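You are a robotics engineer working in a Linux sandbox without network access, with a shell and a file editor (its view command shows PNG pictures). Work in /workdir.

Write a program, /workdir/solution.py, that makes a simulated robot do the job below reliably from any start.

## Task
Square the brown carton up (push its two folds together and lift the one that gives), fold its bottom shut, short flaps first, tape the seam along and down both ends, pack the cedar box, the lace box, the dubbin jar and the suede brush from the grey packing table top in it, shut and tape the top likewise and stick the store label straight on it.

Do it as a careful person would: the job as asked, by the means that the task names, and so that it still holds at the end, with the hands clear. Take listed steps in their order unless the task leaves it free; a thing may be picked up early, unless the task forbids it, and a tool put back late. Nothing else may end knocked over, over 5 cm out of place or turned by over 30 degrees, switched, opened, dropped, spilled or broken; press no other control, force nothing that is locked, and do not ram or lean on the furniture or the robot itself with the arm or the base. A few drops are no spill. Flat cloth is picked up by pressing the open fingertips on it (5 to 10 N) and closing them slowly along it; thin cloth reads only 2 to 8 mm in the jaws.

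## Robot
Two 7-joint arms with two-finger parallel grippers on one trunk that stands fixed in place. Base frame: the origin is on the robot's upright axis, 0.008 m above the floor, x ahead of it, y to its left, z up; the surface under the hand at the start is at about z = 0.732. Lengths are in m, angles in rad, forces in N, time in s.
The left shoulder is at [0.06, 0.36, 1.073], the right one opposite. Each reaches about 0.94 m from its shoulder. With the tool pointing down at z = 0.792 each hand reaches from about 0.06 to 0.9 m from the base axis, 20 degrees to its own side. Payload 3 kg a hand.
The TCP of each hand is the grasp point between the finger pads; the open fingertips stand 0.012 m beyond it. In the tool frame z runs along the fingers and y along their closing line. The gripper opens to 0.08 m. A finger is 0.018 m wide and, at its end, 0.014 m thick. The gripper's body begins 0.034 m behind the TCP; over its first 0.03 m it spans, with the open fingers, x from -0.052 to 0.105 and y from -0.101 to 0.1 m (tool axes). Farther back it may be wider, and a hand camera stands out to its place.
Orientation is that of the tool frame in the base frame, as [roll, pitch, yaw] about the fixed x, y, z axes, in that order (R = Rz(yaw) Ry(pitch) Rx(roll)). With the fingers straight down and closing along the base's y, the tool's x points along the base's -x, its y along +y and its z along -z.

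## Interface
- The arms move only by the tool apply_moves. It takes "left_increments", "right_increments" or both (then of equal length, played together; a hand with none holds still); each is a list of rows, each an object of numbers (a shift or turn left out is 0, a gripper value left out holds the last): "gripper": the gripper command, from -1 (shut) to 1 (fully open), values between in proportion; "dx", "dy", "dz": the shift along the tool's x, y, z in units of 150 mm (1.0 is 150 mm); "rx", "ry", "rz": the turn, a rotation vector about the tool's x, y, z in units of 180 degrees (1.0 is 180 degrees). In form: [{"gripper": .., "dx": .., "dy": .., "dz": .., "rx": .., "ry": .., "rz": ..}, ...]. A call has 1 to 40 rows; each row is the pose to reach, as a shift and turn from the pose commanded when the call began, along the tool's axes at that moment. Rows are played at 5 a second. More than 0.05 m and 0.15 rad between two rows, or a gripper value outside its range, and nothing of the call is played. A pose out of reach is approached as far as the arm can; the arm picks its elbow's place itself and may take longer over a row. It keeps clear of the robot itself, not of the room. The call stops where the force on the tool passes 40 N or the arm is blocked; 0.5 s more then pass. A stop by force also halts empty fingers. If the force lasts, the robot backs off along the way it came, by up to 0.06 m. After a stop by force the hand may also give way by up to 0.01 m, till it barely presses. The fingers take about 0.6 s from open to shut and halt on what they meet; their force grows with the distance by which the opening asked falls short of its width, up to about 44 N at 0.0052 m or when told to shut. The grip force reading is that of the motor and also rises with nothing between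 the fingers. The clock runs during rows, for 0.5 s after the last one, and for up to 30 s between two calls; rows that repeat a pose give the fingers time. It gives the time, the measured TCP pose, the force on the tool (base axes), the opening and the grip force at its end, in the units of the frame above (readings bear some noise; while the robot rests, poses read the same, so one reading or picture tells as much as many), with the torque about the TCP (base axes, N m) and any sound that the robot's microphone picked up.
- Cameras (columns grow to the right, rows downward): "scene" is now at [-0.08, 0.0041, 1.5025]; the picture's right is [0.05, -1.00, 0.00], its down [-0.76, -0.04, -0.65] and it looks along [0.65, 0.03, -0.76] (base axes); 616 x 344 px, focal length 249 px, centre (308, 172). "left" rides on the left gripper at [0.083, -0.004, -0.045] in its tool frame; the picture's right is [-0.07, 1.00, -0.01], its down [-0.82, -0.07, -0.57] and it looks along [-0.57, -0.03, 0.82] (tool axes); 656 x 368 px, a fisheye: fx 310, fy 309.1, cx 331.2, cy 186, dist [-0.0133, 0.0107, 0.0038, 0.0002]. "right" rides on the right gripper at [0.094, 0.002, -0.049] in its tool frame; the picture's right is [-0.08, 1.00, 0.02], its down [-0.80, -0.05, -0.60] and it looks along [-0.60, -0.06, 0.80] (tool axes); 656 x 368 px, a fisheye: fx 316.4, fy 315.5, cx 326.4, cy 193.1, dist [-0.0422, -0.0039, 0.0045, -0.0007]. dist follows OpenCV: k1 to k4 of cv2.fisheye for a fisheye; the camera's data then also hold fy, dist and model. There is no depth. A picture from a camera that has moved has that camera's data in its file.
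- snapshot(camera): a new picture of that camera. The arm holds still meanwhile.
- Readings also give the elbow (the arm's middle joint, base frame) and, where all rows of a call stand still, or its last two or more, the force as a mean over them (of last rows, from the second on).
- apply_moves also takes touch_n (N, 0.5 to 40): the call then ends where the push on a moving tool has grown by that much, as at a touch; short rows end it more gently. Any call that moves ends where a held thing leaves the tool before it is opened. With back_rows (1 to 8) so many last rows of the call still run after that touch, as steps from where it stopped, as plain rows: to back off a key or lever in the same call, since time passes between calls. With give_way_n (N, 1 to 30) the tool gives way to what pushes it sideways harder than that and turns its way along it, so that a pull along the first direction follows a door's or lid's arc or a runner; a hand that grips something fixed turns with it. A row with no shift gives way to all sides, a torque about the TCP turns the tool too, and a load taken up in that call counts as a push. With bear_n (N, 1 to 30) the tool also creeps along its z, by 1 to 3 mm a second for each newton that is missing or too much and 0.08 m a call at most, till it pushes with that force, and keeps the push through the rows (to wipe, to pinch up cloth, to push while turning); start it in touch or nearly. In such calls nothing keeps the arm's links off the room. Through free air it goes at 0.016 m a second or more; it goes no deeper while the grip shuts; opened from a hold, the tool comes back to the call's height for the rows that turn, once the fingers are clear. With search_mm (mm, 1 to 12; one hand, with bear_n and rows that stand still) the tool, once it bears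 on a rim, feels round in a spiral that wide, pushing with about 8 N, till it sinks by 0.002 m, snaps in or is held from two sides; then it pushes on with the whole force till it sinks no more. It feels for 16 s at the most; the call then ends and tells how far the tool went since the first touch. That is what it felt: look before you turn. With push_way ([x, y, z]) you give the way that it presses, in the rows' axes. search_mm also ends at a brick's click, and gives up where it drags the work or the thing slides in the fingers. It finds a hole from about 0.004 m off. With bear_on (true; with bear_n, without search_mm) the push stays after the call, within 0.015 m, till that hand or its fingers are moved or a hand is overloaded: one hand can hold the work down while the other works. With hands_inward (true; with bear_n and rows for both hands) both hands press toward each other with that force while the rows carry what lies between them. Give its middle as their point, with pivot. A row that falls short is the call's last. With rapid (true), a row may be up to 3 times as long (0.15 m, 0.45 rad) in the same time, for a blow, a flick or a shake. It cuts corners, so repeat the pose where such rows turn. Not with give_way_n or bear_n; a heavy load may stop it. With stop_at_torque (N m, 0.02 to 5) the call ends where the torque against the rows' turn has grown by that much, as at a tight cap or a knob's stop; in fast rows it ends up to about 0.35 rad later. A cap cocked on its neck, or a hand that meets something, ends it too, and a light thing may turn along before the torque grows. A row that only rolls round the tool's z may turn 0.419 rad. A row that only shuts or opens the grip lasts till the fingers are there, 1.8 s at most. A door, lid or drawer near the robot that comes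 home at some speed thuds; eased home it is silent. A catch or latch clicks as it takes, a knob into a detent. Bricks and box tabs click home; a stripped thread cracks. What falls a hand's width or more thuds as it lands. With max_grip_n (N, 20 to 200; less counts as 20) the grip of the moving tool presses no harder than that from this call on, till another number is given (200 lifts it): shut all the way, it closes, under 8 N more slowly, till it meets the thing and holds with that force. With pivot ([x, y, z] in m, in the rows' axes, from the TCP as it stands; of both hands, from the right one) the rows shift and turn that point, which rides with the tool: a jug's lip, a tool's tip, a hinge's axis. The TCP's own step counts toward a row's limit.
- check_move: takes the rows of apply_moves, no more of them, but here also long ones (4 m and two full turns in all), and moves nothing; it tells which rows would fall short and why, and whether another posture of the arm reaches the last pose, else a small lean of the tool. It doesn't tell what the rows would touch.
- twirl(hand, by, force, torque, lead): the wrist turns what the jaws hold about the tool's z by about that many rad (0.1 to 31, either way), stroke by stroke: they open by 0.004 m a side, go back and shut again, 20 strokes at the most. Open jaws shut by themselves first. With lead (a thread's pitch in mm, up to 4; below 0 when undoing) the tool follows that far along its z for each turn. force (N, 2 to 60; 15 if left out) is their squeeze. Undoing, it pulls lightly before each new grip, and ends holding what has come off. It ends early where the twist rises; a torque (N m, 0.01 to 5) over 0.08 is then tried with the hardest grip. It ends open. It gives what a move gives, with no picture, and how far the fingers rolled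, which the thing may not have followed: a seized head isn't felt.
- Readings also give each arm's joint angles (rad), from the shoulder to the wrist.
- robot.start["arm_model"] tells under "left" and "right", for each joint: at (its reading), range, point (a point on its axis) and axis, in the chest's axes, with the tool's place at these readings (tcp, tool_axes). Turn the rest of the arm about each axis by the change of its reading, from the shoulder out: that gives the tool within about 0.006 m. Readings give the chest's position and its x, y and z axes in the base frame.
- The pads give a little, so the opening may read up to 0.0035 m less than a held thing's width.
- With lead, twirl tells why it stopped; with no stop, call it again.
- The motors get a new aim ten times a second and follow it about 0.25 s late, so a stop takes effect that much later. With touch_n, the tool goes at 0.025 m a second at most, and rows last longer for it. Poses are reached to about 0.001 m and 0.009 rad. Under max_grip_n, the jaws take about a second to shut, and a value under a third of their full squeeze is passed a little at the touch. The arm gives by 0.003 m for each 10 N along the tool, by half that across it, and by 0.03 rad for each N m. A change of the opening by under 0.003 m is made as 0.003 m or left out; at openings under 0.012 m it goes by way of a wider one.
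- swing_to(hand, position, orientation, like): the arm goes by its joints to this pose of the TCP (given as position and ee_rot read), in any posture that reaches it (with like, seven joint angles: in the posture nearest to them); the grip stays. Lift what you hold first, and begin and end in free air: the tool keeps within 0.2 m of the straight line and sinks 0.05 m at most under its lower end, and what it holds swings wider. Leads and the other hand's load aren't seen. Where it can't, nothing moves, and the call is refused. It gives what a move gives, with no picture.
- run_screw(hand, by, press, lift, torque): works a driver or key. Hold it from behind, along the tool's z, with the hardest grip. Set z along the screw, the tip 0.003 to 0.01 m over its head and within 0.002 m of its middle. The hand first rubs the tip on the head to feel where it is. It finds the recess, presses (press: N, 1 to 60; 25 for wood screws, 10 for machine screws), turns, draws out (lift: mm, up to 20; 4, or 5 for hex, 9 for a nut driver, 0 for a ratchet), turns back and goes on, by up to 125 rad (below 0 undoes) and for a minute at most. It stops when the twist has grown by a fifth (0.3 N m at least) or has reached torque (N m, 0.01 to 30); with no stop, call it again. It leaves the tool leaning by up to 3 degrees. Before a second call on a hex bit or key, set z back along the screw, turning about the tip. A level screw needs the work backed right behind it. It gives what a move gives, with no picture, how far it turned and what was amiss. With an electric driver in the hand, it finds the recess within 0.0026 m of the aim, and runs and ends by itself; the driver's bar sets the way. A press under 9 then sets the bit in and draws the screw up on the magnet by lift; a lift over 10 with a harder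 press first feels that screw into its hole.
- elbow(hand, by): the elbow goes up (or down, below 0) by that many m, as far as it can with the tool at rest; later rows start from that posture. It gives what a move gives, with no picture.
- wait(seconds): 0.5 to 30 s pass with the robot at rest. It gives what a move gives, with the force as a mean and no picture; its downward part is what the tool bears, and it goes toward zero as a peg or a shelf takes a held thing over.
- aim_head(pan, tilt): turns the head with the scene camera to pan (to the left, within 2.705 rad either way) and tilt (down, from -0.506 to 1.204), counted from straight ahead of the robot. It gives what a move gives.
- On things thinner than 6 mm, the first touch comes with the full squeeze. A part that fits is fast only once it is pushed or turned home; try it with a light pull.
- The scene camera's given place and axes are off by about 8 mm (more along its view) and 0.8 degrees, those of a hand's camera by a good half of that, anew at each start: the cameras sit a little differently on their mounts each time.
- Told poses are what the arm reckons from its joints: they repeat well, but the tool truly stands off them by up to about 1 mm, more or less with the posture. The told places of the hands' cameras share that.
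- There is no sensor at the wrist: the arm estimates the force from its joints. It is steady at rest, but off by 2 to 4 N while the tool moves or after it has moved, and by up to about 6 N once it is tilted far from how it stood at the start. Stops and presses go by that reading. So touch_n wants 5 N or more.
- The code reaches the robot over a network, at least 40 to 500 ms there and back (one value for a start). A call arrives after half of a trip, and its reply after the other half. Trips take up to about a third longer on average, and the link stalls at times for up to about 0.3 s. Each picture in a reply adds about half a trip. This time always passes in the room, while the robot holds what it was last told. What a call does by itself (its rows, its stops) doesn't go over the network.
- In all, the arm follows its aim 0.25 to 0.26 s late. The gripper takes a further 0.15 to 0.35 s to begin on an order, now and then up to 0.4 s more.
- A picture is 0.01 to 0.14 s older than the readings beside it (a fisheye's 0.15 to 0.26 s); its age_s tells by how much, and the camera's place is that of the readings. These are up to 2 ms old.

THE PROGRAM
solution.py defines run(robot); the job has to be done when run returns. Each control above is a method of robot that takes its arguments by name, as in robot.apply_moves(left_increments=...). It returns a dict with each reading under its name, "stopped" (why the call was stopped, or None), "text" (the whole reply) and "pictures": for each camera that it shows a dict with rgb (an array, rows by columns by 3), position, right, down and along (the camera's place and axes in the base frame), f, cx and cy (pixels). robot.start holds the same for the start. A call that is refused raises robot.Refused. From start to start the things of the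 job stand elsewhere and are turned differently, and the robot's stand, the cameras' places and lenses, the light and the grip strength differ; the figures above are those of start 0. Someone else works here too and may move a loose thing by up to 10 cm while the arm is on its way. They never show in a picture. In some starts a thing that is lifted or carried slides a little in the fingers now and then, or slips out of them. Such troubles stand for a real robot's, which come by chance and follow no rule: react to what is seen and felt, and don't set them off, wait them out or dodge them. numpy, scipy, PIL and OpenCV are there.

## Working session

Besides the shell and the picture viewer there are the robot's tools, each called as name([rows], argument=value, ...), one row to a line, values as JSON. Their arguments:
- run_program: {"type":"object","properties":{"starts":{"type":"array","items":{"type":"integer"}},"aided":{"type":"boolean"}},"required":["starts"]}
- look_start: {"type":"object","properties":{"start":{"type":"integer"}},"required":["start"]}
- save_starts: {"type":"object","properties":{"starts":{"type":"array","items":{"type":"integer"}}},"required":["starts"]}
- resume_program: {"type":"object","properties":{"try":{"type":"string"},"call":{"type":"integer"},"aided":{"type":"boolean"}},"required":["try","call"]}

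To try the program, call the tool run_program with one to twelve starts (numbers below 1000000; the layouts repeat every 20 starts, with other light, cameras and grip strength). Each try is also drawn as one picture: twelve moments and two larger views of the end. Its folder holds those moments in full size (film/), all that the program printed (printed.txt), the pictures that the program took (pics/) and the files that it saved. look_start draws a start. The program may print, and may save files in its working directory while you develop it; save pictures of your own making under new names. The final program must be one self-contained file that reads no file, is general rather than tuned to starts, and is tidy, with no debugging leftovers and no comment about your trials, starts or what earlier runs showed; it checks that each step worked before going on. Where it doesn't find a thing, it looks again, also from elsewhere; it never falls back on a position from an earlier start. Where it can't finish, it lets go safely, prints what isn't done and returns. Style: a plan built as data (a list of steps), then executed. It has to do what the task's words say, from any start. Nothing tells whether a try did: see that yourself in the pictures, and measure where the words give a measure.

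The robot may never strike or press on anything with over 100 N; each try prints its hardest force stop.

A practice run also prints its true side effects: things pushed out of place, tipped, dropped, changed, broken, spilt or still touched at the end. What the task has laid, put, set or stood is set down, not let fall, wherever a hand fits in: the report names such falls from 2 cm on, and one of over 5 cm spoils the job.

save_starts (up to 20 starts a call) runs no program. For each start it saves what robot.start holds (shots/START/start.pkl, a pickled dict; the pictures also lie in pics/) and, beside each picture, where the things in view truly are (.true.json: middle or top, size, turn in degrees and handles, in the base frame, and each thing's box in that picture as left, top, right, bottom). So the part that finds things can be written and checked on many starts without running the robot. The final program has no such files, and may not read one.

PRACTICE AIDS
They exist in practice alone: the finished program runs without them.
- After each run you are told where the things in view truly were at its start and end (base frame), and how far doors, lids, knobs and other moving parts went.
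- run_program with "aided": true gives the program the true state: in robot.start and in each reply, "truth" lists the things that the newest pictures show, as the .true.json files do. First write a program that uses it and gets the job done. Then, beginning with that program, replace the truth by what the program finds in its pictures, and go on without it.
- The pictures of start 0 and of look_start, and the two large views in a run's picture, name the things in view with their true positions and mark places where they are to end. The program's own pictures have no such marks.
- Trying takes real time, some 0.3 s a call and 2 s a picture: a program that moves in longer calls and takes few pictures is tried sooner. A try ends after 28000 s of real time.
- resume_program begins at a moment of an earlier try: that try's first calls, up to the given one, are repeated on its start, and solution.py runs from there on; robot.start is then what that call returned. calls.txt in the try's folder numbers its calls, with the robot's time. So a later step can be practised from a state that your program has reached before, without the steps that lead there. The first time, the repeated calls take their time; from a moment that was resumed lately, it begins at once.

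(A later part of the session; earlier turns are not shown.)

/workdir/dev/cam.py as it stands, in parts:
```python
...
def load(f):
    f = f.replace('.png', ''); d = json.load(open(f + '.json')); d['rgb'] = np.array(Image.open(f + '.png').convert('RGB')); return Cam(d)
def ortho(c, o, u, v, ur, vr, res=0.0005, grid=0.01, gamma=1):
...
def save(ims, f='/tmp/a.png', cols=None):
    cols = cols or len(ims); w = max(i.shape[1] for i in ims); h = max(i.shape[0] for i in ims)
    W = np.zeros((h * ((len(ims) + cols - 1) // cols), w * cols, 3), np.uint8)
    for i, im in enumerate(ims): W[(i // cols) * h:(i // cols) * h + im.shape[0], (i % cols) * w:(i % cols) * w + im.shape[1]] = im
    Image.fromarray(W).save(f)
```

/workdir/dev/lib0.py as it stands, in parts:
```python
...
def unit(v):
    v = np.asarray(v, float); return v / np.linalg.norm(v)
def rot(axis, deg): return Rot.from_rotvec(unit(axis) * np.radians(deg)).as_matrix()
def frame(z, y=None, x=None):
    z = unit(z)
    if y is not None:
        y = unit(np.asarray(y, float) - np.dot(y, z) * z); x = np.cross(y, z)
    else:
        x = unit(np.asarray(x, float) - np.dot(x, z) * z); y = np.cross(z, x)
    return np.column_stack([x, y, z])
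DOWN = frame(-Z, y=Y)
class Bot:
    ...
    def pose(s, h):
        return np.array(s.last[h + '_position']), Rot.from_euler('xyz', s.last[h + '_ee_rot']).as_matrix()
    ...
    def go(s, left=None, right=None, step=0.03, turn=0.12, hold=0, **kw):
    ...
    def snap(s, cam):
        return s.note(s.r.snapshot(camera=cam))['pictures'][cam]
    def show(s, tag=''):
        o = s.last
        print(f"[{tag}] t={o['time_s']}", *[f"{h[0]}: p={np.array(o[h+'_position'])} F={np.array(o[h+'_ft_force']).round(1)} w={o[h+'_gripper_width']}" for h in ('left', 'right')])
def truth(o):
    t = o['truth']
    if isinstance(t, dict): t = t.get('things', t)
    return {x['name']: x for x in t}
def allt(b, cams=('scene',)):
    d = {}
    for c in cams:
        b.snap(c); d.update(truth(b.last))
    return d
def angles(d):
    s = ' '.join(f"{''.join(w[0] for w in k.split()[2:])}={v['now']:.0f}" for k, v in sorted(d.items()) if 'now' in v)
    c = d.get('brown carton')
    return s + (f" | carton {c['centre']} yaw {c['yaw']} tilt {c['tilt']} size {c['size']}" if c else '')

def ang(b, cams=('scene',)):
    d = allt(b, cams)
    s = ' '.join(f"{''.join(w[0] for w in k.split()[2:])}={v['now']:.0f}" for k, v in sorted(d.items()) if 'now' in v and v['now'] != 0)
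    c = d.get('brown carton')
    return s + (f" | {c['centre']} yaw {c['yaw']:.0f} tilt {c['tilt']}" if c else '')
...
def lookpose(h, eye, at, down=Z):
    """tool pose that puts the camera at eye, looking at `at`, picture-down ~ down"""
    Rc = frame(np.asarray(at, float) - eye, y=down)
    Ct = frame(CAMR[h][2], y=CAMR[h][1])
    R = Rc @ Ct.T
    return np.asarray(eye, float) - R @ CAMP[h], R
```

View /tmp/a.png

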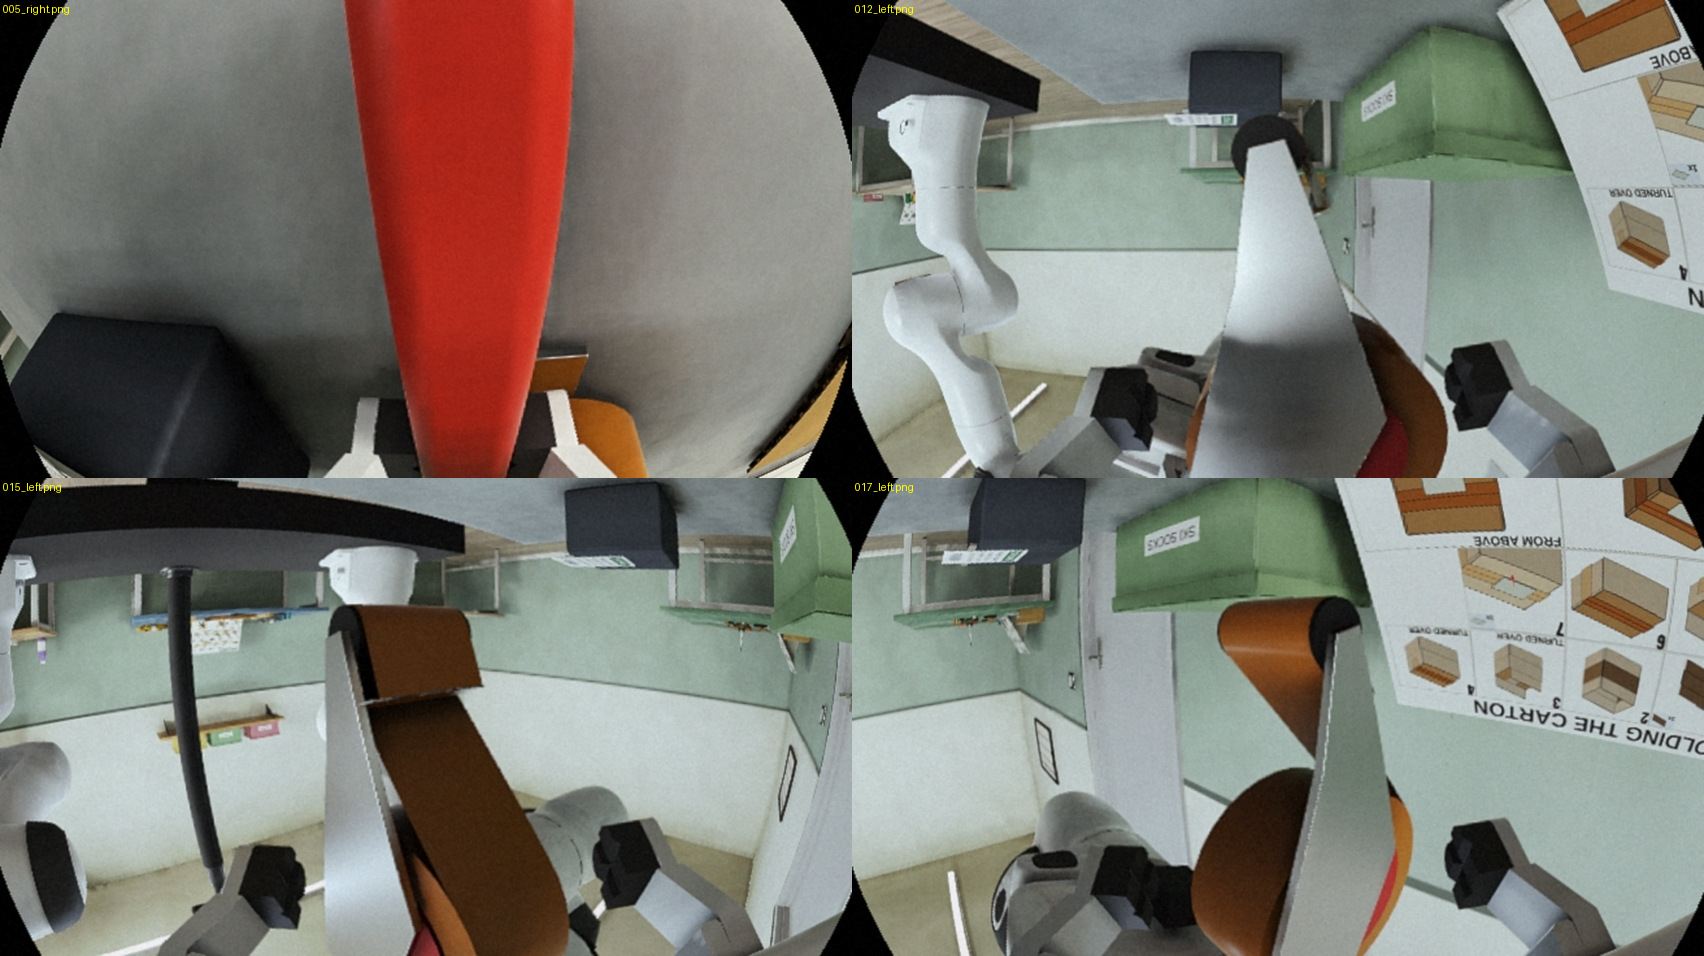

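```bash
cd /workdir/dev
cat > e5.py <<'EOF'
def run(robot):
    b = Bot(robot); zt = 0.732
    hp = np.array([-0.048, -0.017, 0.008])
    def gp(roller, Gm): return np.array(roller) + Gm @ (hp - [0.141, -0.05, 0]), Gm @ DOWN
    def Gm(pitch): return rot(Y, pitch) @ np.column_stack([X, Z, -Y])
    def rol():
        p, R = b.pose('right'); return p - R @ DOWN.T @ (hp - [0.141, -0.05, 0])
    def st(t): print(t, b.last['time_s'], rol(), b.last['right_ft_force'], b.last['right_moment'], b.last['text'].split('time_s')[0][:200], [l for l in b.last['text'].split('\n') if 'sound' in l or 'hear' in l])
    b.go(left=[([0.5, 0.3, 0.98], b.cmd['left'][1])])
    q = lookpose('left', np.array([0.66, 0.27, 0.85]), [0.66, 0.10, 0.79])
    b.go(left=[([0.55, 0.3, 0.98], q[1]), q], right=[gp([0.70, 0.0, 0.85], Gm(70)), gp([0.70, 0.10, 0.775], Gm(70))], hold=2); st('above')
    b.go(right=[gp([0.70, 0.10, 0.745], Gm(70))], step=0.003, touch_n=6); st('touch'); b.snap('left')
    r = rol(); z = r[2] - 0.001
    for x in (0.69, 0.67, 0.64):
        b.go(right=[gp([x, 0.10, z], Gm(70))], step=0.005, hold=2); st(x)
    print(ang(b, ('left',)))
    b.go(right=[gp([0.63, 0.10, z + 0.02], Gm(70))], step=0.005, hold=2); st('lift'); print(ang(b, ('left',)))
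    for p in (100, 120, 140, 160):
        b.go(right=[gp([0.63, 0.10, z + 0.02 + max(0, p - 120) * 0.002], Gm(p))], step=0.01, hold=2); st(p); print(ang(b, ('left',)))
    b.go(right=[gp([0.58, 0.10, z + 0.12], Gm(160))], step=0.01, hold=2); st('pull'); print(ang(b, ('left',)))
EOF
cat lib0.py e5.py > ../solution.py
```

```text
(no output)
```

resume_program(try="010_start0", call=14, aided=true)

```text
start 0: the program ran to its end; ended at 51 s after 20 calls; force stops 1, the hardest at 68 N; side effects: kit gun is still touched; picture: runs/011_start0/film.png
truly, at the start (base frame, m): brown carton middle [0.487, 0.106, 0.734], turned -2.0 degrees; cedar box middle [0.541, 0.416, 0.75], turned -110.0 degrees; brown carton inside top [0.485, 0.061, 0.81], turned -2.0 degrees; lace box middle [0.725, 0.322, 0.745], turned -136.0 degrees; dubbin jar middle [0.53, 0.291, 0.754], turned -115.0 degrees; suede brush middle [0.418, 0.425, 0.748], turned 98.0 degrees; store label middle [0.503, -0.375, 0.807], turned -97.0 degrees; brown carton left top flap middle [0.455, 0.192, 0.74], turned to 0.0 degrees (shut 90.0, open 0.0); brown carton front top flap middle [0.49, 0.194, 0.734], turned to 0.0 degrees (shut 90.0, open 0.0); brown carton left bottom flap middle [0.448, 0.022, 0.74], turned to 0.0 degrees (shut 90.0, open 0.0); brown carton front bottom flap middle [0.483, 0.017, 0.734], turned to 0.0 degrees (shut 90.0, open 0.0); brown carton back top flap middle [0.64, 0.188, 0.743], turned to 0.0 degrees (shut 90.0, open 0.0); brown carton left wall middle [0.452, 0.107, 0.74], turned to 2.0 degrees (shut 90.0, open 0.0); brown carton back bottom flap middle [0.633, 0.01, 0.743], turned to 0.0 degrees (shut 90.0, open 0.0); red tape gun middle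 [0.563, -0.223, 0.761], turned -9.0 degrees; brown carton back wall middle [0.636, 0.099, 0.743], turned to 178.0 degrees (shut 90.0, open 0.0)
truly, at the end (base frame, m): brown carton middle [0.487, 0.106, 0.734], turned -2.0 degrees; cedar box middle [0.541, 0.416, 0.75], turned -110.0 degrees; brown carton inside top [0.485, 0.061, 0.81], turned -2.0 degrees; lace box middle [0.725, 0.322, 0.745], turned -136.0 degrees; dubbin jar middle [0.53, 0.291, 0.754], turned -115.0 degrees; suede brush middle [0.418, 0.425, 0.748], turned 98.0 degrees; store label middle [0.503, -0.375, 0.807], turned -97.0 degrees; red tape gun middle [0.751, 0.1, 0.866], turned 180.0 degrees; brown carton back top flap middle [0.64, 0.188, 0.743], turned to 0.0 degrees (shut 90.0, open 0.0); brown carton right top flap middle [0.675, 0.183, 0.736], turned to 0.0 degrees (shut 90.0, open 0.0); brown carton back wall middle [0.636, 0.099, 0.743], turned to 178.0 degrees (shut 90.0, open 0.0); brown carton right wall middle [0.672, 0.098, 0.736], turned to 2.0 degrees (shut 90.0, open 0.0); leaflet middle [0.916, 0.034, 0.864], turned -94.0 degrees; brown carton back bottom flap middle [0.633, 0.01, 0.743], turned to 0.0 degrees (shut 90.0, open 0.0); brown carton front top flap middle [0.49, 0.194, 0.734], turned to -0.0 degrees (shut 90.0, open 0.0); brown carton left top flap middle [0.455, 0.192, 0.74], turned to 0.0 degrees (shut 90.0, open 0.0)
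truly, parts that move: brown carton left top flap turns from 90 (shut) to 0 (open) degrees: 0 at the start, 0 to 0 on the way, 0 at the end; brown carton front top flap turns from 90 (shut) to 0 (open) degrees: 0 at the start, 0 to 0 on the way, -0 at the end; brown carton left bottom flap turns from 90 (shut) to 0 (open) degrees: 0 at the start, 0 to 0 on the way, 0 at the end; brown carton front bottom flap turns from 90 (shut) to 0 (open) degrees: 0 at the start, 0 to 0 on the way, -0 at the end; brown carton back top flap turns from 90 (shut) to 0 (open) degrees: 0 at the start, 0 to 0 on the way, 0 at the end; brown carton left wall turns from 90 (shut) to 0 (open) degrees: 2 at the start, 2 to 2 on the way, 2 at the end; brown carton back bottom flap turns from 90 (shut) to 0 (open) degrees: 0 at the start, 0 to 0 on the way, 0 at the end; brown carton back wall turns from 90 (shut) to 0 (open) degrees: 178 at the start, 178 to 178 on the way, 178 at the end
above 30.7 [0.7    0.0998 0.7745] [4.5, -0.4, -8.0] [0.44, -0.32, 0.4]  []
  !! right stopped stopped in row 10 (right hand): the force on the tool changed by as much as was asked; the commanded pose now lies on the row's line, as far along as the tool got err [ 0.0001 -0.0001  0.0072] 0.003 
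touch 33.2 [0.7005 0.0995 0.7523] [4.2, -1.0, -4.0] [-0.03, -0.37, 0.42]  []
0.69 34.8 [0.6907 0.1003 0.7528] [4.6, -1.2, -2.9] [0.27, -0.39, 0.28]  []
0.67 36.5 [0.672  0.1001 0.7532] [4.9, -3.3, 1.0] [0.28, -0.63, 0.3]  []
0.64 38.7 [0.6424 0.1    0.7544] [4.8, 0.0, 0.6] [0.26, -0.65, 0.38]  []
bw=178 lw=2 | [0.487, 0.106, 0.737] yaw -2 tilt 2
lift 40.7 [0.6289 0.1001 0.7712] [2.8, -0.4, -7.0] [0.24, -0.19, 0.04]  []
bw=178 lw=2 | [0.487, 0.106, 0.734] yaw -2 tilt 0
100 43.7 [0.6298 0.1006 0.7707] [5.1, -0.9, -4.4] [0.01, -0.48, 0.52]  []
bw=178 lw=2 | [0.487, 0.106, 0.734] yaw -2 tilt 0
120 46.2 [0.629  0.0994 0.7708] [5.3, -1.4, -7.4] [0.15, -0.48, 0.43]  []
bw=178 lw=2 | [0.487, 0.106, 0.734] yaw -2 tilt 0
140 48.2 [0.6295 0.0999 0.8109] [4.4, -1.4, -6.2] [-0.07, -0.53, 0.32]  []
bw=178 lw=2 | [0.487, 0.106, 0.734] yaw -2 tilt 0
  !! right stopped None err [-0.0181 -0.0009  0.0153] 0.253 
160 49.5 [0.6264 0.0995 0.8204] [4.1, -0.4, -5.8] [0.02, -0.56, 0.28]  []
bw=178 lw=2 | [0.487, 0.106, 0.734] yaw -2 tilt 0
  !! right stopped None err [ 0.0157 -0.0002 -0.0018] 0.124 
pull 50.7 [0.6013 0.0998 0.8464] [4.2, -1.2, -6.8] [0.17, -0.69, 0.19]  []
bw=178 lw=2 | [0.487, 0.106, 0.734] yaw -2 tilt 0
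```

```bash
cd /workdir; P=runs/011_start0/pics; python3 -c "
import glob
from PIL import Image
fs=sorted(glob.glob('$P/*left.png'))[-8:]
W=Image.new('RGB',(1640,920))
for i,f in enumerate(fs): W.paste(Image.open(f).rotate(180).crop((164,0,492,368)).resize((410,460),Image.LANCZOS),((i%4)*410,(i//4)*460))
W.save('/tmp/a.png'); print(fs)
"
```

```text
['runs/011_start0/pics/024_left.png', 'runs/011_start0/pics/029_left.png', 'runs/011_start0/pics/031_left.png', 'runs/011_start0/pics/034_left.png', 'runs/011_start0/pics/036_left.png', 'runs/011_start0/pics/038_left.png', 'runs/011_start0/pics/041_left.png', 'runs/011_start0/pics/043_left.png']
```

View /tmp/a.png

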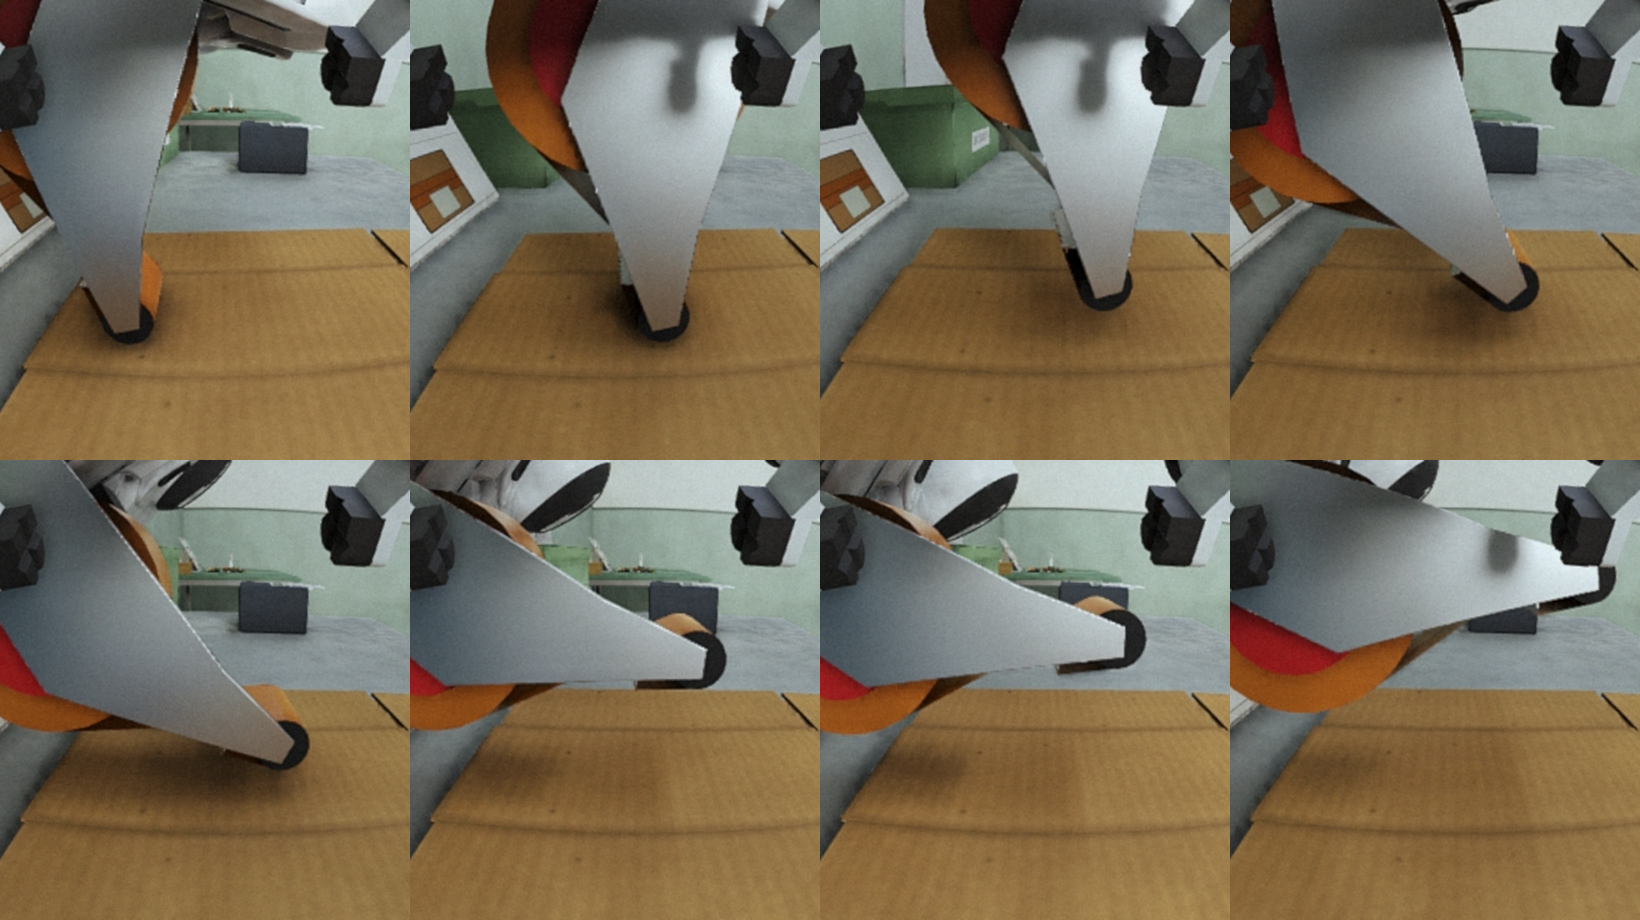

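```bash
cd /workdir/dev
python3 -c "
from cam import *
ims=[]
for s in range(20):
    d={}
    for c in ['scene','right','left']:
        for t in json.load(open(f'../shots/{s}/pics/000_{c}.true.json'))['things']: d[t['name']]=t
    z=d['cedar box']['foot_top_z'][0]
    im=ortho(load(f'../shots/{s}/pics/000_scene'),[0,0,z],[0,-1,0],[1,0,0],(-0.8,0.7),(0.1,1.0),0.0036,grid=0)
    for y in (-0.5,0,0.5): cv2.line(im,(int((y+0.8)/0.0036),0),(int((y+0.8)/0.0036),300),(0,255,255),1)
    for x in (0.3,0.5,0.7): cv2.line(im,(0,int((1-x)/0.0036)),(500,int((1-x)/0.0036)),(0,255,255),1)
    cv2.putText(im,str(s),(5,25),0,0.8,(255,0,0),2)
    ims.append(im)
save(ims,cols=4)
"
```

```text
(no output)
```

View /tmp/a.png

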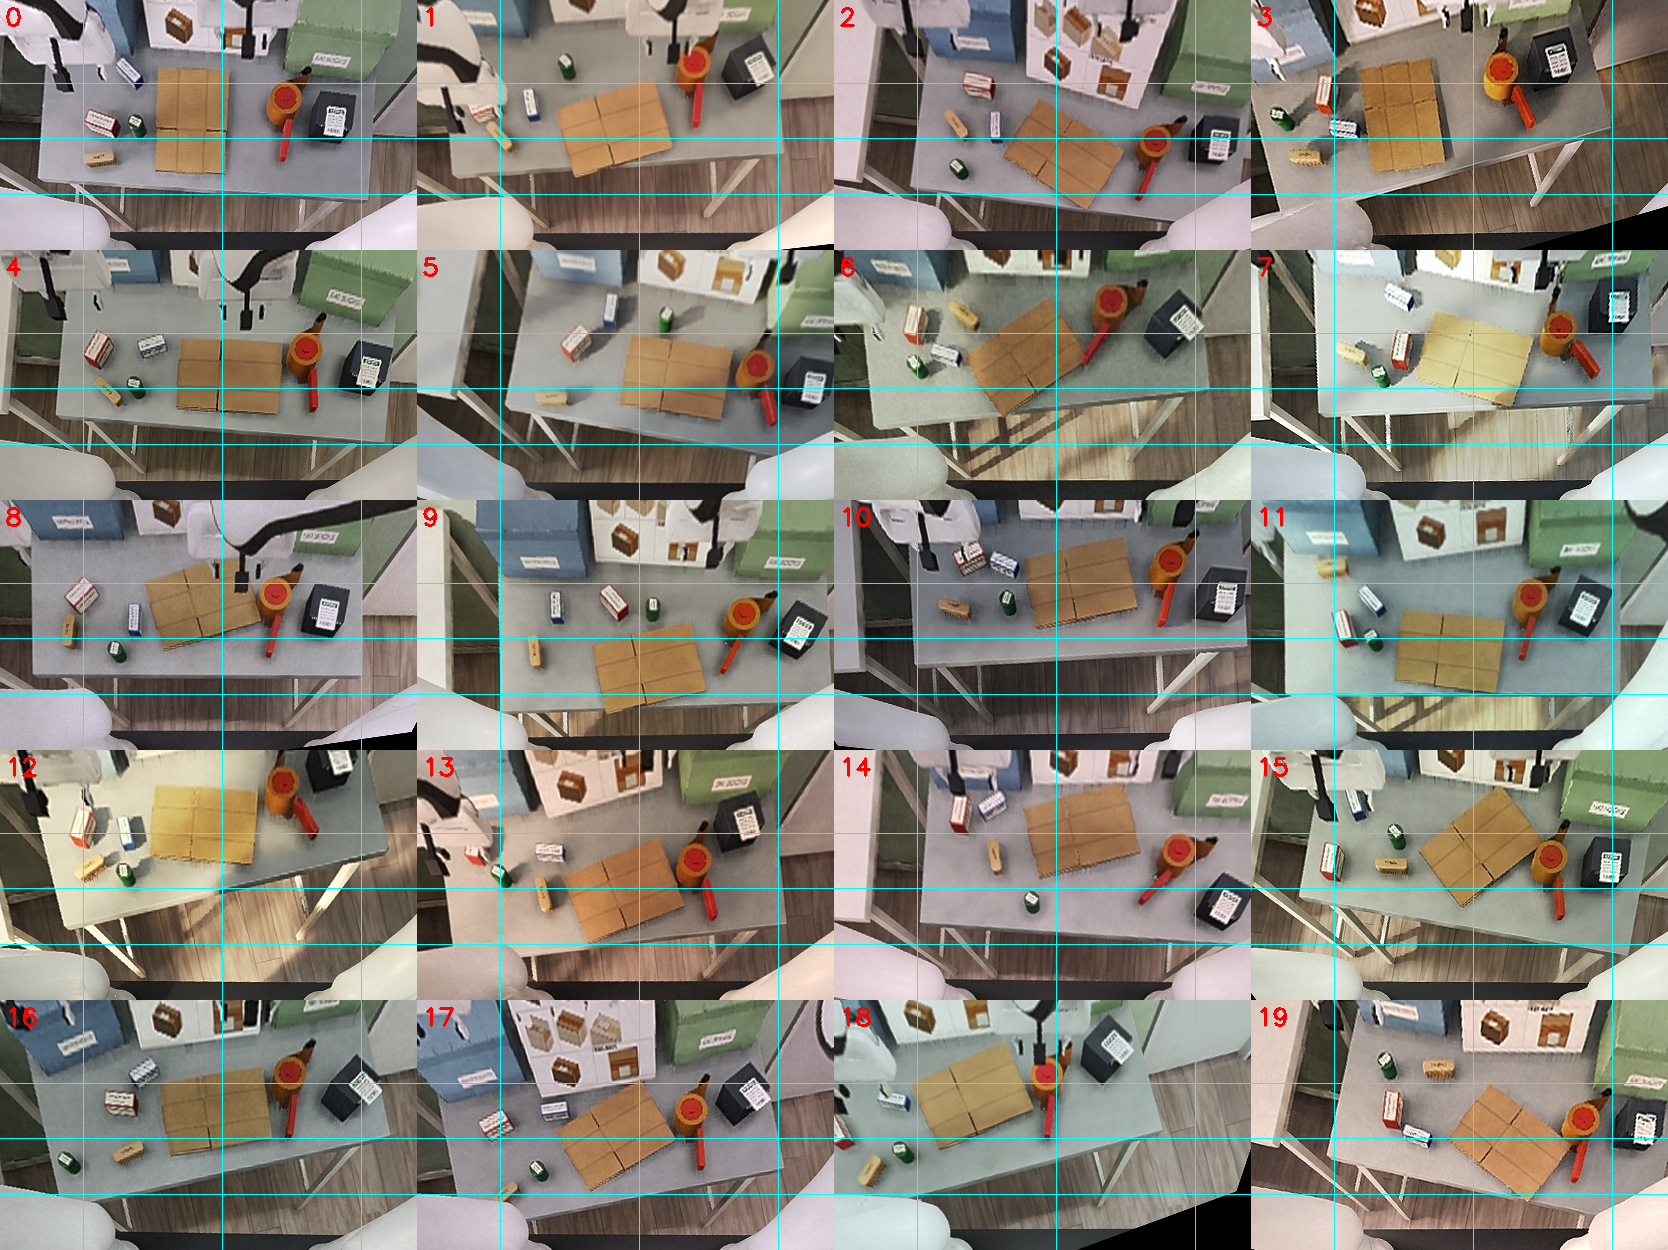

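```bash
cd /workdir/dev && cat > kin.py <<'EOF'
import numpy as np, pickle
from scipy.spatial.transform import Rotation as Rot
from lib0 import *
S0 = pickle.load(open('/workdir/shots/0/start.pkl', 'rb'))
def rodr(a, t):
    K = np.array([[0, -a[2], a[1]], [a[2], 0, -a[0]], [-a[1], a[0], 0]]); return np.eye(3) + np.sin(t) * K + (1 - np.cos(t)) * K @ K
class Arm:
    def __init__(s, h, start=S0):
        m = start['arm_model'][h]; s.q0 = np.array(m['at']); s.lim = np.array(m['range']); c = np.array(start['chest position'])
        s.pt = np.array(m['point']) + c; s.ax = np.array([unit(a) for a in m['axis']]); s.tcp = np.array(m['tcp']) + c; s.R0 = np.array(m['tool_axes']).T
    def fk(s, q):
        R = np.eye(3); t = np.zeros(3); P = []; A = []
        for i in range(7):
            p = R @ s.pt[i] + t; a = R @ s.ax[i]; P.append(p); A.append(a)
            Ri = rodr(a, q[i] - s.q0[i]); R = Ri @ R; t = Ri @ (t - p) + p
        return R @ s.tcp + t, R @ s.R0, np.array(P), np.array(A)
    def ik(s, p, R, q, it=60, pull=0.05):
        q = np.array(q, float); mid = s.lim.mean(1); half = (s.lim[:, 1] - s.lim[:, 0]) / 2
        for k in range(it):
            pp, RR, P, A = s.fk(q)
            e = np.r_[p - pp, 0.2 * Rot.from_matrix(R @ RR.T).as_rotvec()]
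            J = np.vstack([np.cross(A, pp - P).T, 0.2 * A.T])
            Ji = J.T @ np.linalg.inv(J @ J.T + 1e-4 * np.eye(6))
            x = (q - mid) / half; g = -pull * (x ** 7) * 4 if k < it - 6 else 0 * x
            dq = Ji @ e + (np.eye(7) - Ji @ J) @ g
            q = np.clip(q + dq * min(1, 0.3 / (np.abs(dq).max() + 1e-9)), s.lim[:, 0], s.lim[:, 1])
        pp, RR, P, A = s.fk(q)
        return q, np.linalg.norm(p - pp) + 0.2 * Rot.from_matrix(R @ RR.T).magnitude()
    def follow(s, poses, q=None):
        q = s.q0 if q is None else q; p0, R0 = s.fk(q)[:2]; out = []
        for p, R in poses:
            p = np.array(p, float); rv = Rot.from_matrix(R0.T @ R).as_rotvec(); n = int(max(np.linalg.norm(p - p0) / 0.04, np.linalg.norm(rv) / 0.15)) + 1; worst = 0
            for j in range(1, n + 1):
                q, e = s.ik(p0 + (p - p0) * j / n, R0 @ Rot.from_rotvec(rv * j / n).as_matrix(), q, it=12); worst = max(worst, e)
            p0, R0 = p, R; out.append((q.copy(), worst, s.margin(q)))
        return out
    def margin(s, q): return float(np.minimum(q - s.lim[:, 0], s.lim[:, 1] - q).min())
EOF
python3 -c "
from kin import *
R=Arm('right'); L=Arm('left')
print(R.fk([0.454, 0.175, -0.194, 2.199, 1.785, 1.414, 0.405])[0], R.lim.T)
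# horizontal pinch (closing vertical) at z=.88, various headings, camera left or right
for name,A in (('right',R),('left',L)):
  for pos in ([0.40,0.0],[0.5,0.05],[0.55,-0.15],[0.52,0.28]):
    for sgn in (1,-1):
      row=[]
      for hd in (0,20,40,60,90):
        h=hd if name=='right' else -hd
        z=rot(Z,h)@X
        Rt=frame(z,y=sgn*Z)
        Rd=frame(-Z,y=sgn*z)
        p=np.array([*pos,0.88])
        o=A.follow([(p+[0,0,0.15],Rd),(p,Rt)])
        row.append(f'{o[-1][1]*1000:4.0f}/{o[-1][2]:.2f}')
      print(name,pos,sgn,row)
"
```

```text
[ 0.5657 -0.0301  1.089 ] [[-2.8623 -1.7279 -2.8623  0.1047 -2.8623 -0.576  -3.6477]
 [ 2.8623  1.7279  2.8623  3.0369  2.8623  3.1241  2.0769]]
right [0.4, 0.0] 1 [' 233/0.00', ' 266/0.00', ' 604/0.00', '   0/0.10', '   0/0.51']
right [0.4, 0.0] -1 ['   0/0.52', '   0/0.35', ' 337/0.00', ' 195/0.00', ' 144/0.00']
right [0.5, 0.05] 1 [' 141/0.00', ' 222/0.00', ' 534/0.00', '   0/0.24', '   0/0.87']
right [0.5, 0.05] -1 ['   0/0.78', '   0/0.31', ' 375/0.00', ' 120/0.00', ' 149/0.00']
right [0.55, -0.15] 1 [' 513/0.00', ' 587/0.00', '   0/0.17', '   0/0.56', '   0/0.85']
right [0.55, -0.15] -1 ['   0/0.32', ' 392/0.00', ' 168/0.00', ' 126/0.00', ' 137/0.00']
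right [0.52, 0.28] 1 [' 283/0.00', ' 198/0.00', ' 116/0.00', ' 119/0.00', '  66/0.00']
right [0.52, 0.28] -1 ['   0/0.66', '   0/0.74', '  31/0.00', ' 251/0.00', ' 165/0.00']
left [0.4, 0.0] 1 ['   0/0.52', '   0/0.32', ' 338/0.00', ' 191/0.00', ' 196/0.17']
left [0.4, 0.0] -1 [' 233/0.00', ' 266/0.00', ' 603/0.00', '   0/0.16', '   0/0.51']
left [0.5, 0.05] 1 ['   0/0.55', '   0/0.08', ' 227/0.00', ' 132/0.00', ' 165/0.08']
left [0.5, 0.05] -1 [' 520/0.00', ' 505/0.00', ' 340/0.00', '   0/0.44', '   0/0.74']
left [0.55, -0.15] 1 ['   0/0.93', '   0/0.46', ' 189/0.00', ' 108/0.00', ' 253/0.11']
left [0.55, -0.15] -1 [' 175/0.00', '  40/0.00', ' 382/0.00', '  93/0.00', '   0/0.08']
left [0.52, 0.28] 1 [' 294/0.00', ' 295/0.00', ' 154/0.00', ' 120/0.00', '  60/0.18']
left [0.52, 0.28] -1 [' 569/0.00', '   0/0.00', '   0/0.32', '   0/0.49', '   0/0.82']
```

```bash
cd /workdir/dev
cat > sq.py <<'EOF'
def open_tube(b, A, u, zt, top=132):
    A = np.array([A[0], A[1], zt]); B = A + 0.37 * u
    def RLf(tl): return frame(u * np.sin(np.radians(tl)) - Z * np.cos(np.radians(tl)), x=-u)
    def RRf(tl): return frame(-u * np.sin(np.radians(tl)) - Z * np.cos(np.radians(tl)), x=u)
    RL, RR = RLf(0), RRf(0)
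    up = 0.0125 * Z
    b.go(left=[(A - 0.02 * u + 0.12 * Z, RL, 0)], right=[(B + 0.02 * u + 0.12 * Z, RR, 0)])
    b.go(left=[(A - 0.018 * u + up + 0.02 * Z, RL, 0)], right=[(B + 0.018 * u + up + 0.02 * Z, RR, 0)])
    b.go(left=[(A - 0.018 * u + up, RL, 0), (A - 0.0065 * u + up, RL, 0)], right=[(B + 0.018 * u + up, RR, 0), (B + 0.0065 * u + up, RR, 0)], step=0.005, hold=2)
    A0 = A + 0.0035 * Z
    def st(th, phi, tl, tr, sq, lift=0.0):
        d = np.sqrt(0.22 ** 2 + 0.15 ** 2 + 2 * 0.22 * 0.15 * np.cos(np.radians(th))) - sq
        a = np.degrees(np.arctan2(0.15 * np.sin(np.radians(th)), 0.22 + 0.15 * np.cos(np.radians(th))))
        if phi is None: phi = a
        e = u * np.cos(np.radians(phi)) + Z * np.sin(np.radians(phi)); t = np.radians(max(a - phi, 0))
        pa = A0 + Z * (0.22 * np.sin(t) + lift) + u * (0.22 - 0.22 * np.cos(t)); pb = pa + d * e
        Ra, Rb = RLf(tl), RRf(tr)
        return (pa + Ra @ [0.009, 0, -0.009], Ra, 0), (pb + Rb @ [0.009, 0, -0.004], Rb, 0)
    def mv(*aa, **k):
        w = [st(*a) for a in aa]; b.go(left=[x[0] for x in w], right=[x[1] for x in w], step=0.008, **k)
        print(aa[-1], b.last['left_ft_force'], b.last['right_ft_force'])
    mv((5, 4, 0, 0, 0.005), (15, 9, 0, 0, 0.004), (30, 15, 0, 0, 0.002), (45, 20, 0, 0, 0.0))
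    mv((55, 12, 10, 0, 0.0, 0.004), (70, 5, 20, 0, 0.0, 0.006), (90, 0, 25, 10, 0, 0.008), (105, 0, 30, 10, 0, 0.008), (120, 0, 35, 10, 0, 0.008), (top, 0, 43, 10, 0, 0.008))
    return mv
def set_down(b, mv, u):
    mv((120, 0, 35, 10, 0, 0.008), (105, 0, 30, 10, 0, 0.006), (90, 10, 25, 10, 0, 0.004), (82, 20, 22, 10, 0, 0.003), (78, 30, 20, 10, 0, 0.003), (62, 25, 15, 10, -0.004, 0.003))
    l, r = b.cmd['left'], b.cmd['right']
    b.go(left=[(l[0] - 0.02 * u + 0.01 * Z, l[1]), (l[0] - 0.04 * u + 0.2 * Z, l[1])], right=[(r[0] + 0.03 * u, r[1]), (r[0] + 0.04 * u + 0.1 * Z, r[1])])
EOF
cat > e6.py <<'EOF'
def run(robot):
    b = Bot(robot); T = truth(robot.start)
    c = T['brown carton']; zt = c['foot_top_z'][0]
    u = rot(Z, c['yaw']) @ X; v = np.cross(Z, u)
    mv = open_tube(b, np.array(c['centre']) - 0.11 * u, u, zt)
    print(ang(b))
    robot.wait(seconds=20)
    set_down(b, mv, u)
    b.go(left=[([0.5, 0.35, 1.0], DOWN)], right=[([0.45, -0.2, 1.05], DOWN)])
    d = allt(b); print(angles(d))
    f = d['brown carton back bottom flap']; fc = np.array(f['centre'])
    p = fc - 0.018 * v
    R = frame(v, y=-Z); Rd = frame(-Z, y=-v)
    b.go(right=[(p - 0.08 * v + 0.15 * Z, Rd, 0.04), (p - 0.06 * v, R, 0.04)]); b.show('pre'); print(b.last['right_joint angles'])
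    b.go(right=[(p, R, 0.04)], step=0.015); b.go(right=[(p, R, 0.0)], hold=4); b.show('pinch')
    path = []
    for a in range(10, 91, 10):
        s, cs = np.sin(np.radians(a)), np.cos(np.radians(a)); hb = p[2] - zt
        piv = p + 0.233 * v * (1 - 0.9 * a / 90); piv[2] = zt + 0.015 * s
        path.append((piv - v * (0.233 * cs) + v * hb * s * 0.5 + Z * (0.233 * s + hb * cs), rot(-u, a) @ R, 0.0))
    b.go(right=path[:4], step=0.015); print(ang(b))
    b.go(right=path[4:], step=0.015); print(ang(b))
    q = path[-1][0].copy(); q[2] = zt + 0.233
    b.go(right=[(q, Rd, 0.0)], step=0.005, hold=3); b.show('down'); print(angles(allt(b, ('scene', 'left'))))
EOF
cat lib0.py sq.py e6.py > ../solution.py
```

```text
(no output)
```

run_program(starts=[10], aided=true)

```text
start 10: the program ran to its end; ended at 69 s after 22 calls; force stops 5, the hardest at 189 N; side effects: none; picture: runs/012_start10/film.png
truly, at the start (base frame, m): brown carton middle [0.682, -0.005, 0.743], turned -80.0 degrees; cedar box middle [0.776, 0.306, 0.759], turned 116.0 degrees; brown carton inside top [0.638, -0.013, 0.819], turned -80.0 degrees; lace box middle [0.758, 0.187, 0.754], turned 65.0 degrees; dubbin jar middle [0.613, 0.173, 0.763], turned 160.0 degrees; suede brush middle [0.601, 0.36, 0.757], turned -104.0 degrees; store label middle [0.571, -0.542, 0.816], turned -97.0 degrees; brown carton left bottom flap middle [0.592, 0.015, 0.749], turned to 0.0 degrees (shut 90.0, open 0.0); brown carton back bottom flap middle [0.621, -0.168, 0.752], turned to 0.0 degrees (shut 90.0, open 0.0); brown carton left wall middle [0.675, 0.03, 0.749], turned to 2.0 degrees (shut 90.0, open 0.0); brown carton front bottom flap middle [0.594, -0.021, 0.743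], turned to 0.0 degrees (shut 90.0, open 0.0); brown carton back wall middle [0.708, -0.152, 0.752], turned to 178.0 degrees (shut 90.0, open 0.0); brown carton left top flap middle [0.759, 0.045, 0.749], turned to 0.0 degrees (shut 90.0, open 0.0); red tape gun middle [0.681, -0.378, 0.77], turned -14.0 degrees; brown carton front top flap middle [0.769, 0.011, 0.743], turned to 0.0 degrees (shut 90.0, open 0.0)
truly, at the end (base frame, m): brown carton middle [0.678, 0.016, 0.743], turned -80.0 degrees; cedar box middle [0.776, 0.306, 0.759], turned 116.0 degrees; brown carton inside top [0.634, 0.008, 0.819], turned -80.0 degrees; lace box middle [0.758, 0.19, 0.754], turned 65.0 degrees; dubbin jar middle [0.613, 0.173, 0.763], turned 160.0 degrees; suede brush middle [0.601, 0.36, 0.757], turned -104.0 degrees; store label middle [0.571, -0.542, 0.816], turned -97.0 degrees; brown carton back bottom flap middle [0.617, -0.147, 0.752], turned to 0.5 degrees (shut 90.0, open 0.0); brown carton back wall middle [0.704, -0.132, 0.752], turned to 178.0 degrees (shut 90.0, open 0.0); brown carton front bottom flap middle [0.591, 0.0, 0.743], turned to 0.2 degrees (shut 90.0, open 0.0); brown carton back top flap middle [0.792, -0.116, 0.752], turned to 0.4 degrees (shut 90.0, open 0.0); brown carton left bottom flap middle [0.588, 0.035, 0.749], turned to 0.1 degrees (shut 90.0, open 0.0); brown carton left wall middle [0.672, 0.05, 0.749], turned to 2.0 degrees (shut 90.0, open 0.0); red tape gun middle [0.681, -0.378, 0.77], turned -14.0 degrees; brown carton front top flap middle [0.765, 0.031, 0.743], turned to 0.1 degrees (shut 90.0, open 0.0); brown carton left top flap middle [0.755, 0.065, 0.749], turned to 0.1 degrees (shut 90.0, open 0.0)
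truly, parts that move: brown carton left bottom flap turns from 90 (shut) to 0 (open) degrees: 0 at the start, 0 to 0.2 on the way, 0.1 at the end; brown carton back bottom flap turns from 90 (shut) to 0 (open) degrees: 0 at the start, 0 to 0.5 on the way, 0.5 at the end; brown carton left wall turns from 90 (shut) to 0 (open) degrees: 2 at the start, 2 to 2 on the way, 2 at the end; brown carton front bottom flap turns from 90 (shut) to 0 (open) degrees: 0 at the start, 0 to 0.2 on the way, 0.2 at the end; brown carton back wall turns from 90 (shut) to 0 (open) degrees: 178 at the start, 178 to 178 on the way, 178 at the end; brown carton left top flap turns from 90 (shut) to 0 (open) degrees: 0 at the start, 0 to 0.2 on the way, 0.1 at the end; brown carton front top flap turns from 90 (shut) to 0 (open) degrees: 0 at the start, 0 to 0.1 on the way, 0.1 at the end; brown carton back top flap turns from 90 (shut) to 0 (open) degrees: 0 at the start, 0 to 0.4 on the way, 0.4 at the end
e err [ 0.0008  0.0121 -0.0004] 0.017 
  !! right stopped None err [ 0.0039 -0.0164  0.0049] 0.015 
(45, 20, 0, 0, 0.0) [-4.4, 24.9, 4.0] [5.6, -27.6, 8.6]
  !! left stopped stopped in row 4 (left hand): the force on the tool passed its limit at 47 N (the readings are from after the stop); the commanded pose is now the measured one err [-0.0117  0.0697 -0.142 ] 0.697 
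  !! right stopped stopped in row 4 (left hand): the force on the tool passed its limit at 47 N (the readings are from after the stop); the commanded pose is now the measured one err [ 0.0217 -0.1122 -0.0382] 0.191 
(132, 0, 43, 10, 0, 0.008) [-0.7, 0.8, -0.3] [-0.8, 1.0, -0.3]
bbf=0 btf=0 bw=178 fbf=0 ftf=0 lbf=0 ltf=0 lw=2 | [0.68, 0.007, 0.743] yaw -80 tilt 0
(62, 25, 15, 10, -0.004, 0.003) [-2.5, -0.7, 13.4] [-0.8, 1.3, 0.6]
bbf=0 bw=178 fbf=0 lbf=0 lw=2 | carton [0.678, 0.016, 0.743] yaw -80.0 tilt 0 size [0.22, 0.101, 0.004]
  !! right stopped stopped in row 26 (right hand): the force on the tool passed its limit at 172 N (the readings are from after the stop); the commanded pose is now the measured one err [-0.0036 -0.0005  0.0543] 0.537 
[pre] t=58.5 l: p=[0.4991 0.3496 0.9996] F=[-0.2  0.1 -0.1] w=0.0 r: p=[ 0.5366 -0.161   0.8063] F=[ 0.6 -0.2 -0.1] w=0.0399
[-0.311, 0.51, 0.674, 2.489, -2.801, 0.869, 1.14]
  !! right stopped stopped in row 2 (right hand): the force on the tool passed its limit at 90 N (the readings are from after the stop); the commanded pose is now the measured one err [-0.0614 -0.0114  0.0539] 0.534 
  !! right stopped stopped in row 2 (right hand): the force on the tool passed its limit at 189 N (the readings are from after the stop); the commanded pose is now the measured one err [-0.0596 -0.0113  0.0512] 0.578 
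[pinch] t=60.7 l: p=[0.4994 0.3497 0.9997] F=[ 0.4 -0.4 -0.2] w=0.0 r: p=[ 0.5397 -0.1614  0.8032] F=[ 0.4  0.5 -1.1] w=0.0297
  !! right stopped stopped in row 2 (right hand): the force on the tool passed its limit at 94 N (the readings are from after the stop); the commanded pose is now the measured one err [-0.0251 -0.0044 -0.1039] 0.148 
bbf=0 btf=0 bw=178 fbf=0 ftf=0 lbf=0 ltf=0 lw=2 | [0.678, 0.016, 0.743] yaw -80 tilt 0
bbf=0 btf=0 bw=178 fbf=0 ftf=0 lbf=0 ltf=0 lw=2 | [0.678, 0.016, 0.743] yaw -80 tilt 0
[down] t=68.6 l: p=[0.4991 0.3496 0.9997] F=[ 0.2  0.4 -0.5] w=0.0 r: p=[ 0.6269 -0.1453  0.9739] F=[ 0.1 -0.2  0. ] w=0.0
bbf=0 btf=0 bw=178 fbf=0 ftf=0 lbf=0 ltf=0 lw=2 | carton [0.678, 0.016, 0.743] yaw -80.0 tilt 0 size [0.22, 0.101, 0.004]
```

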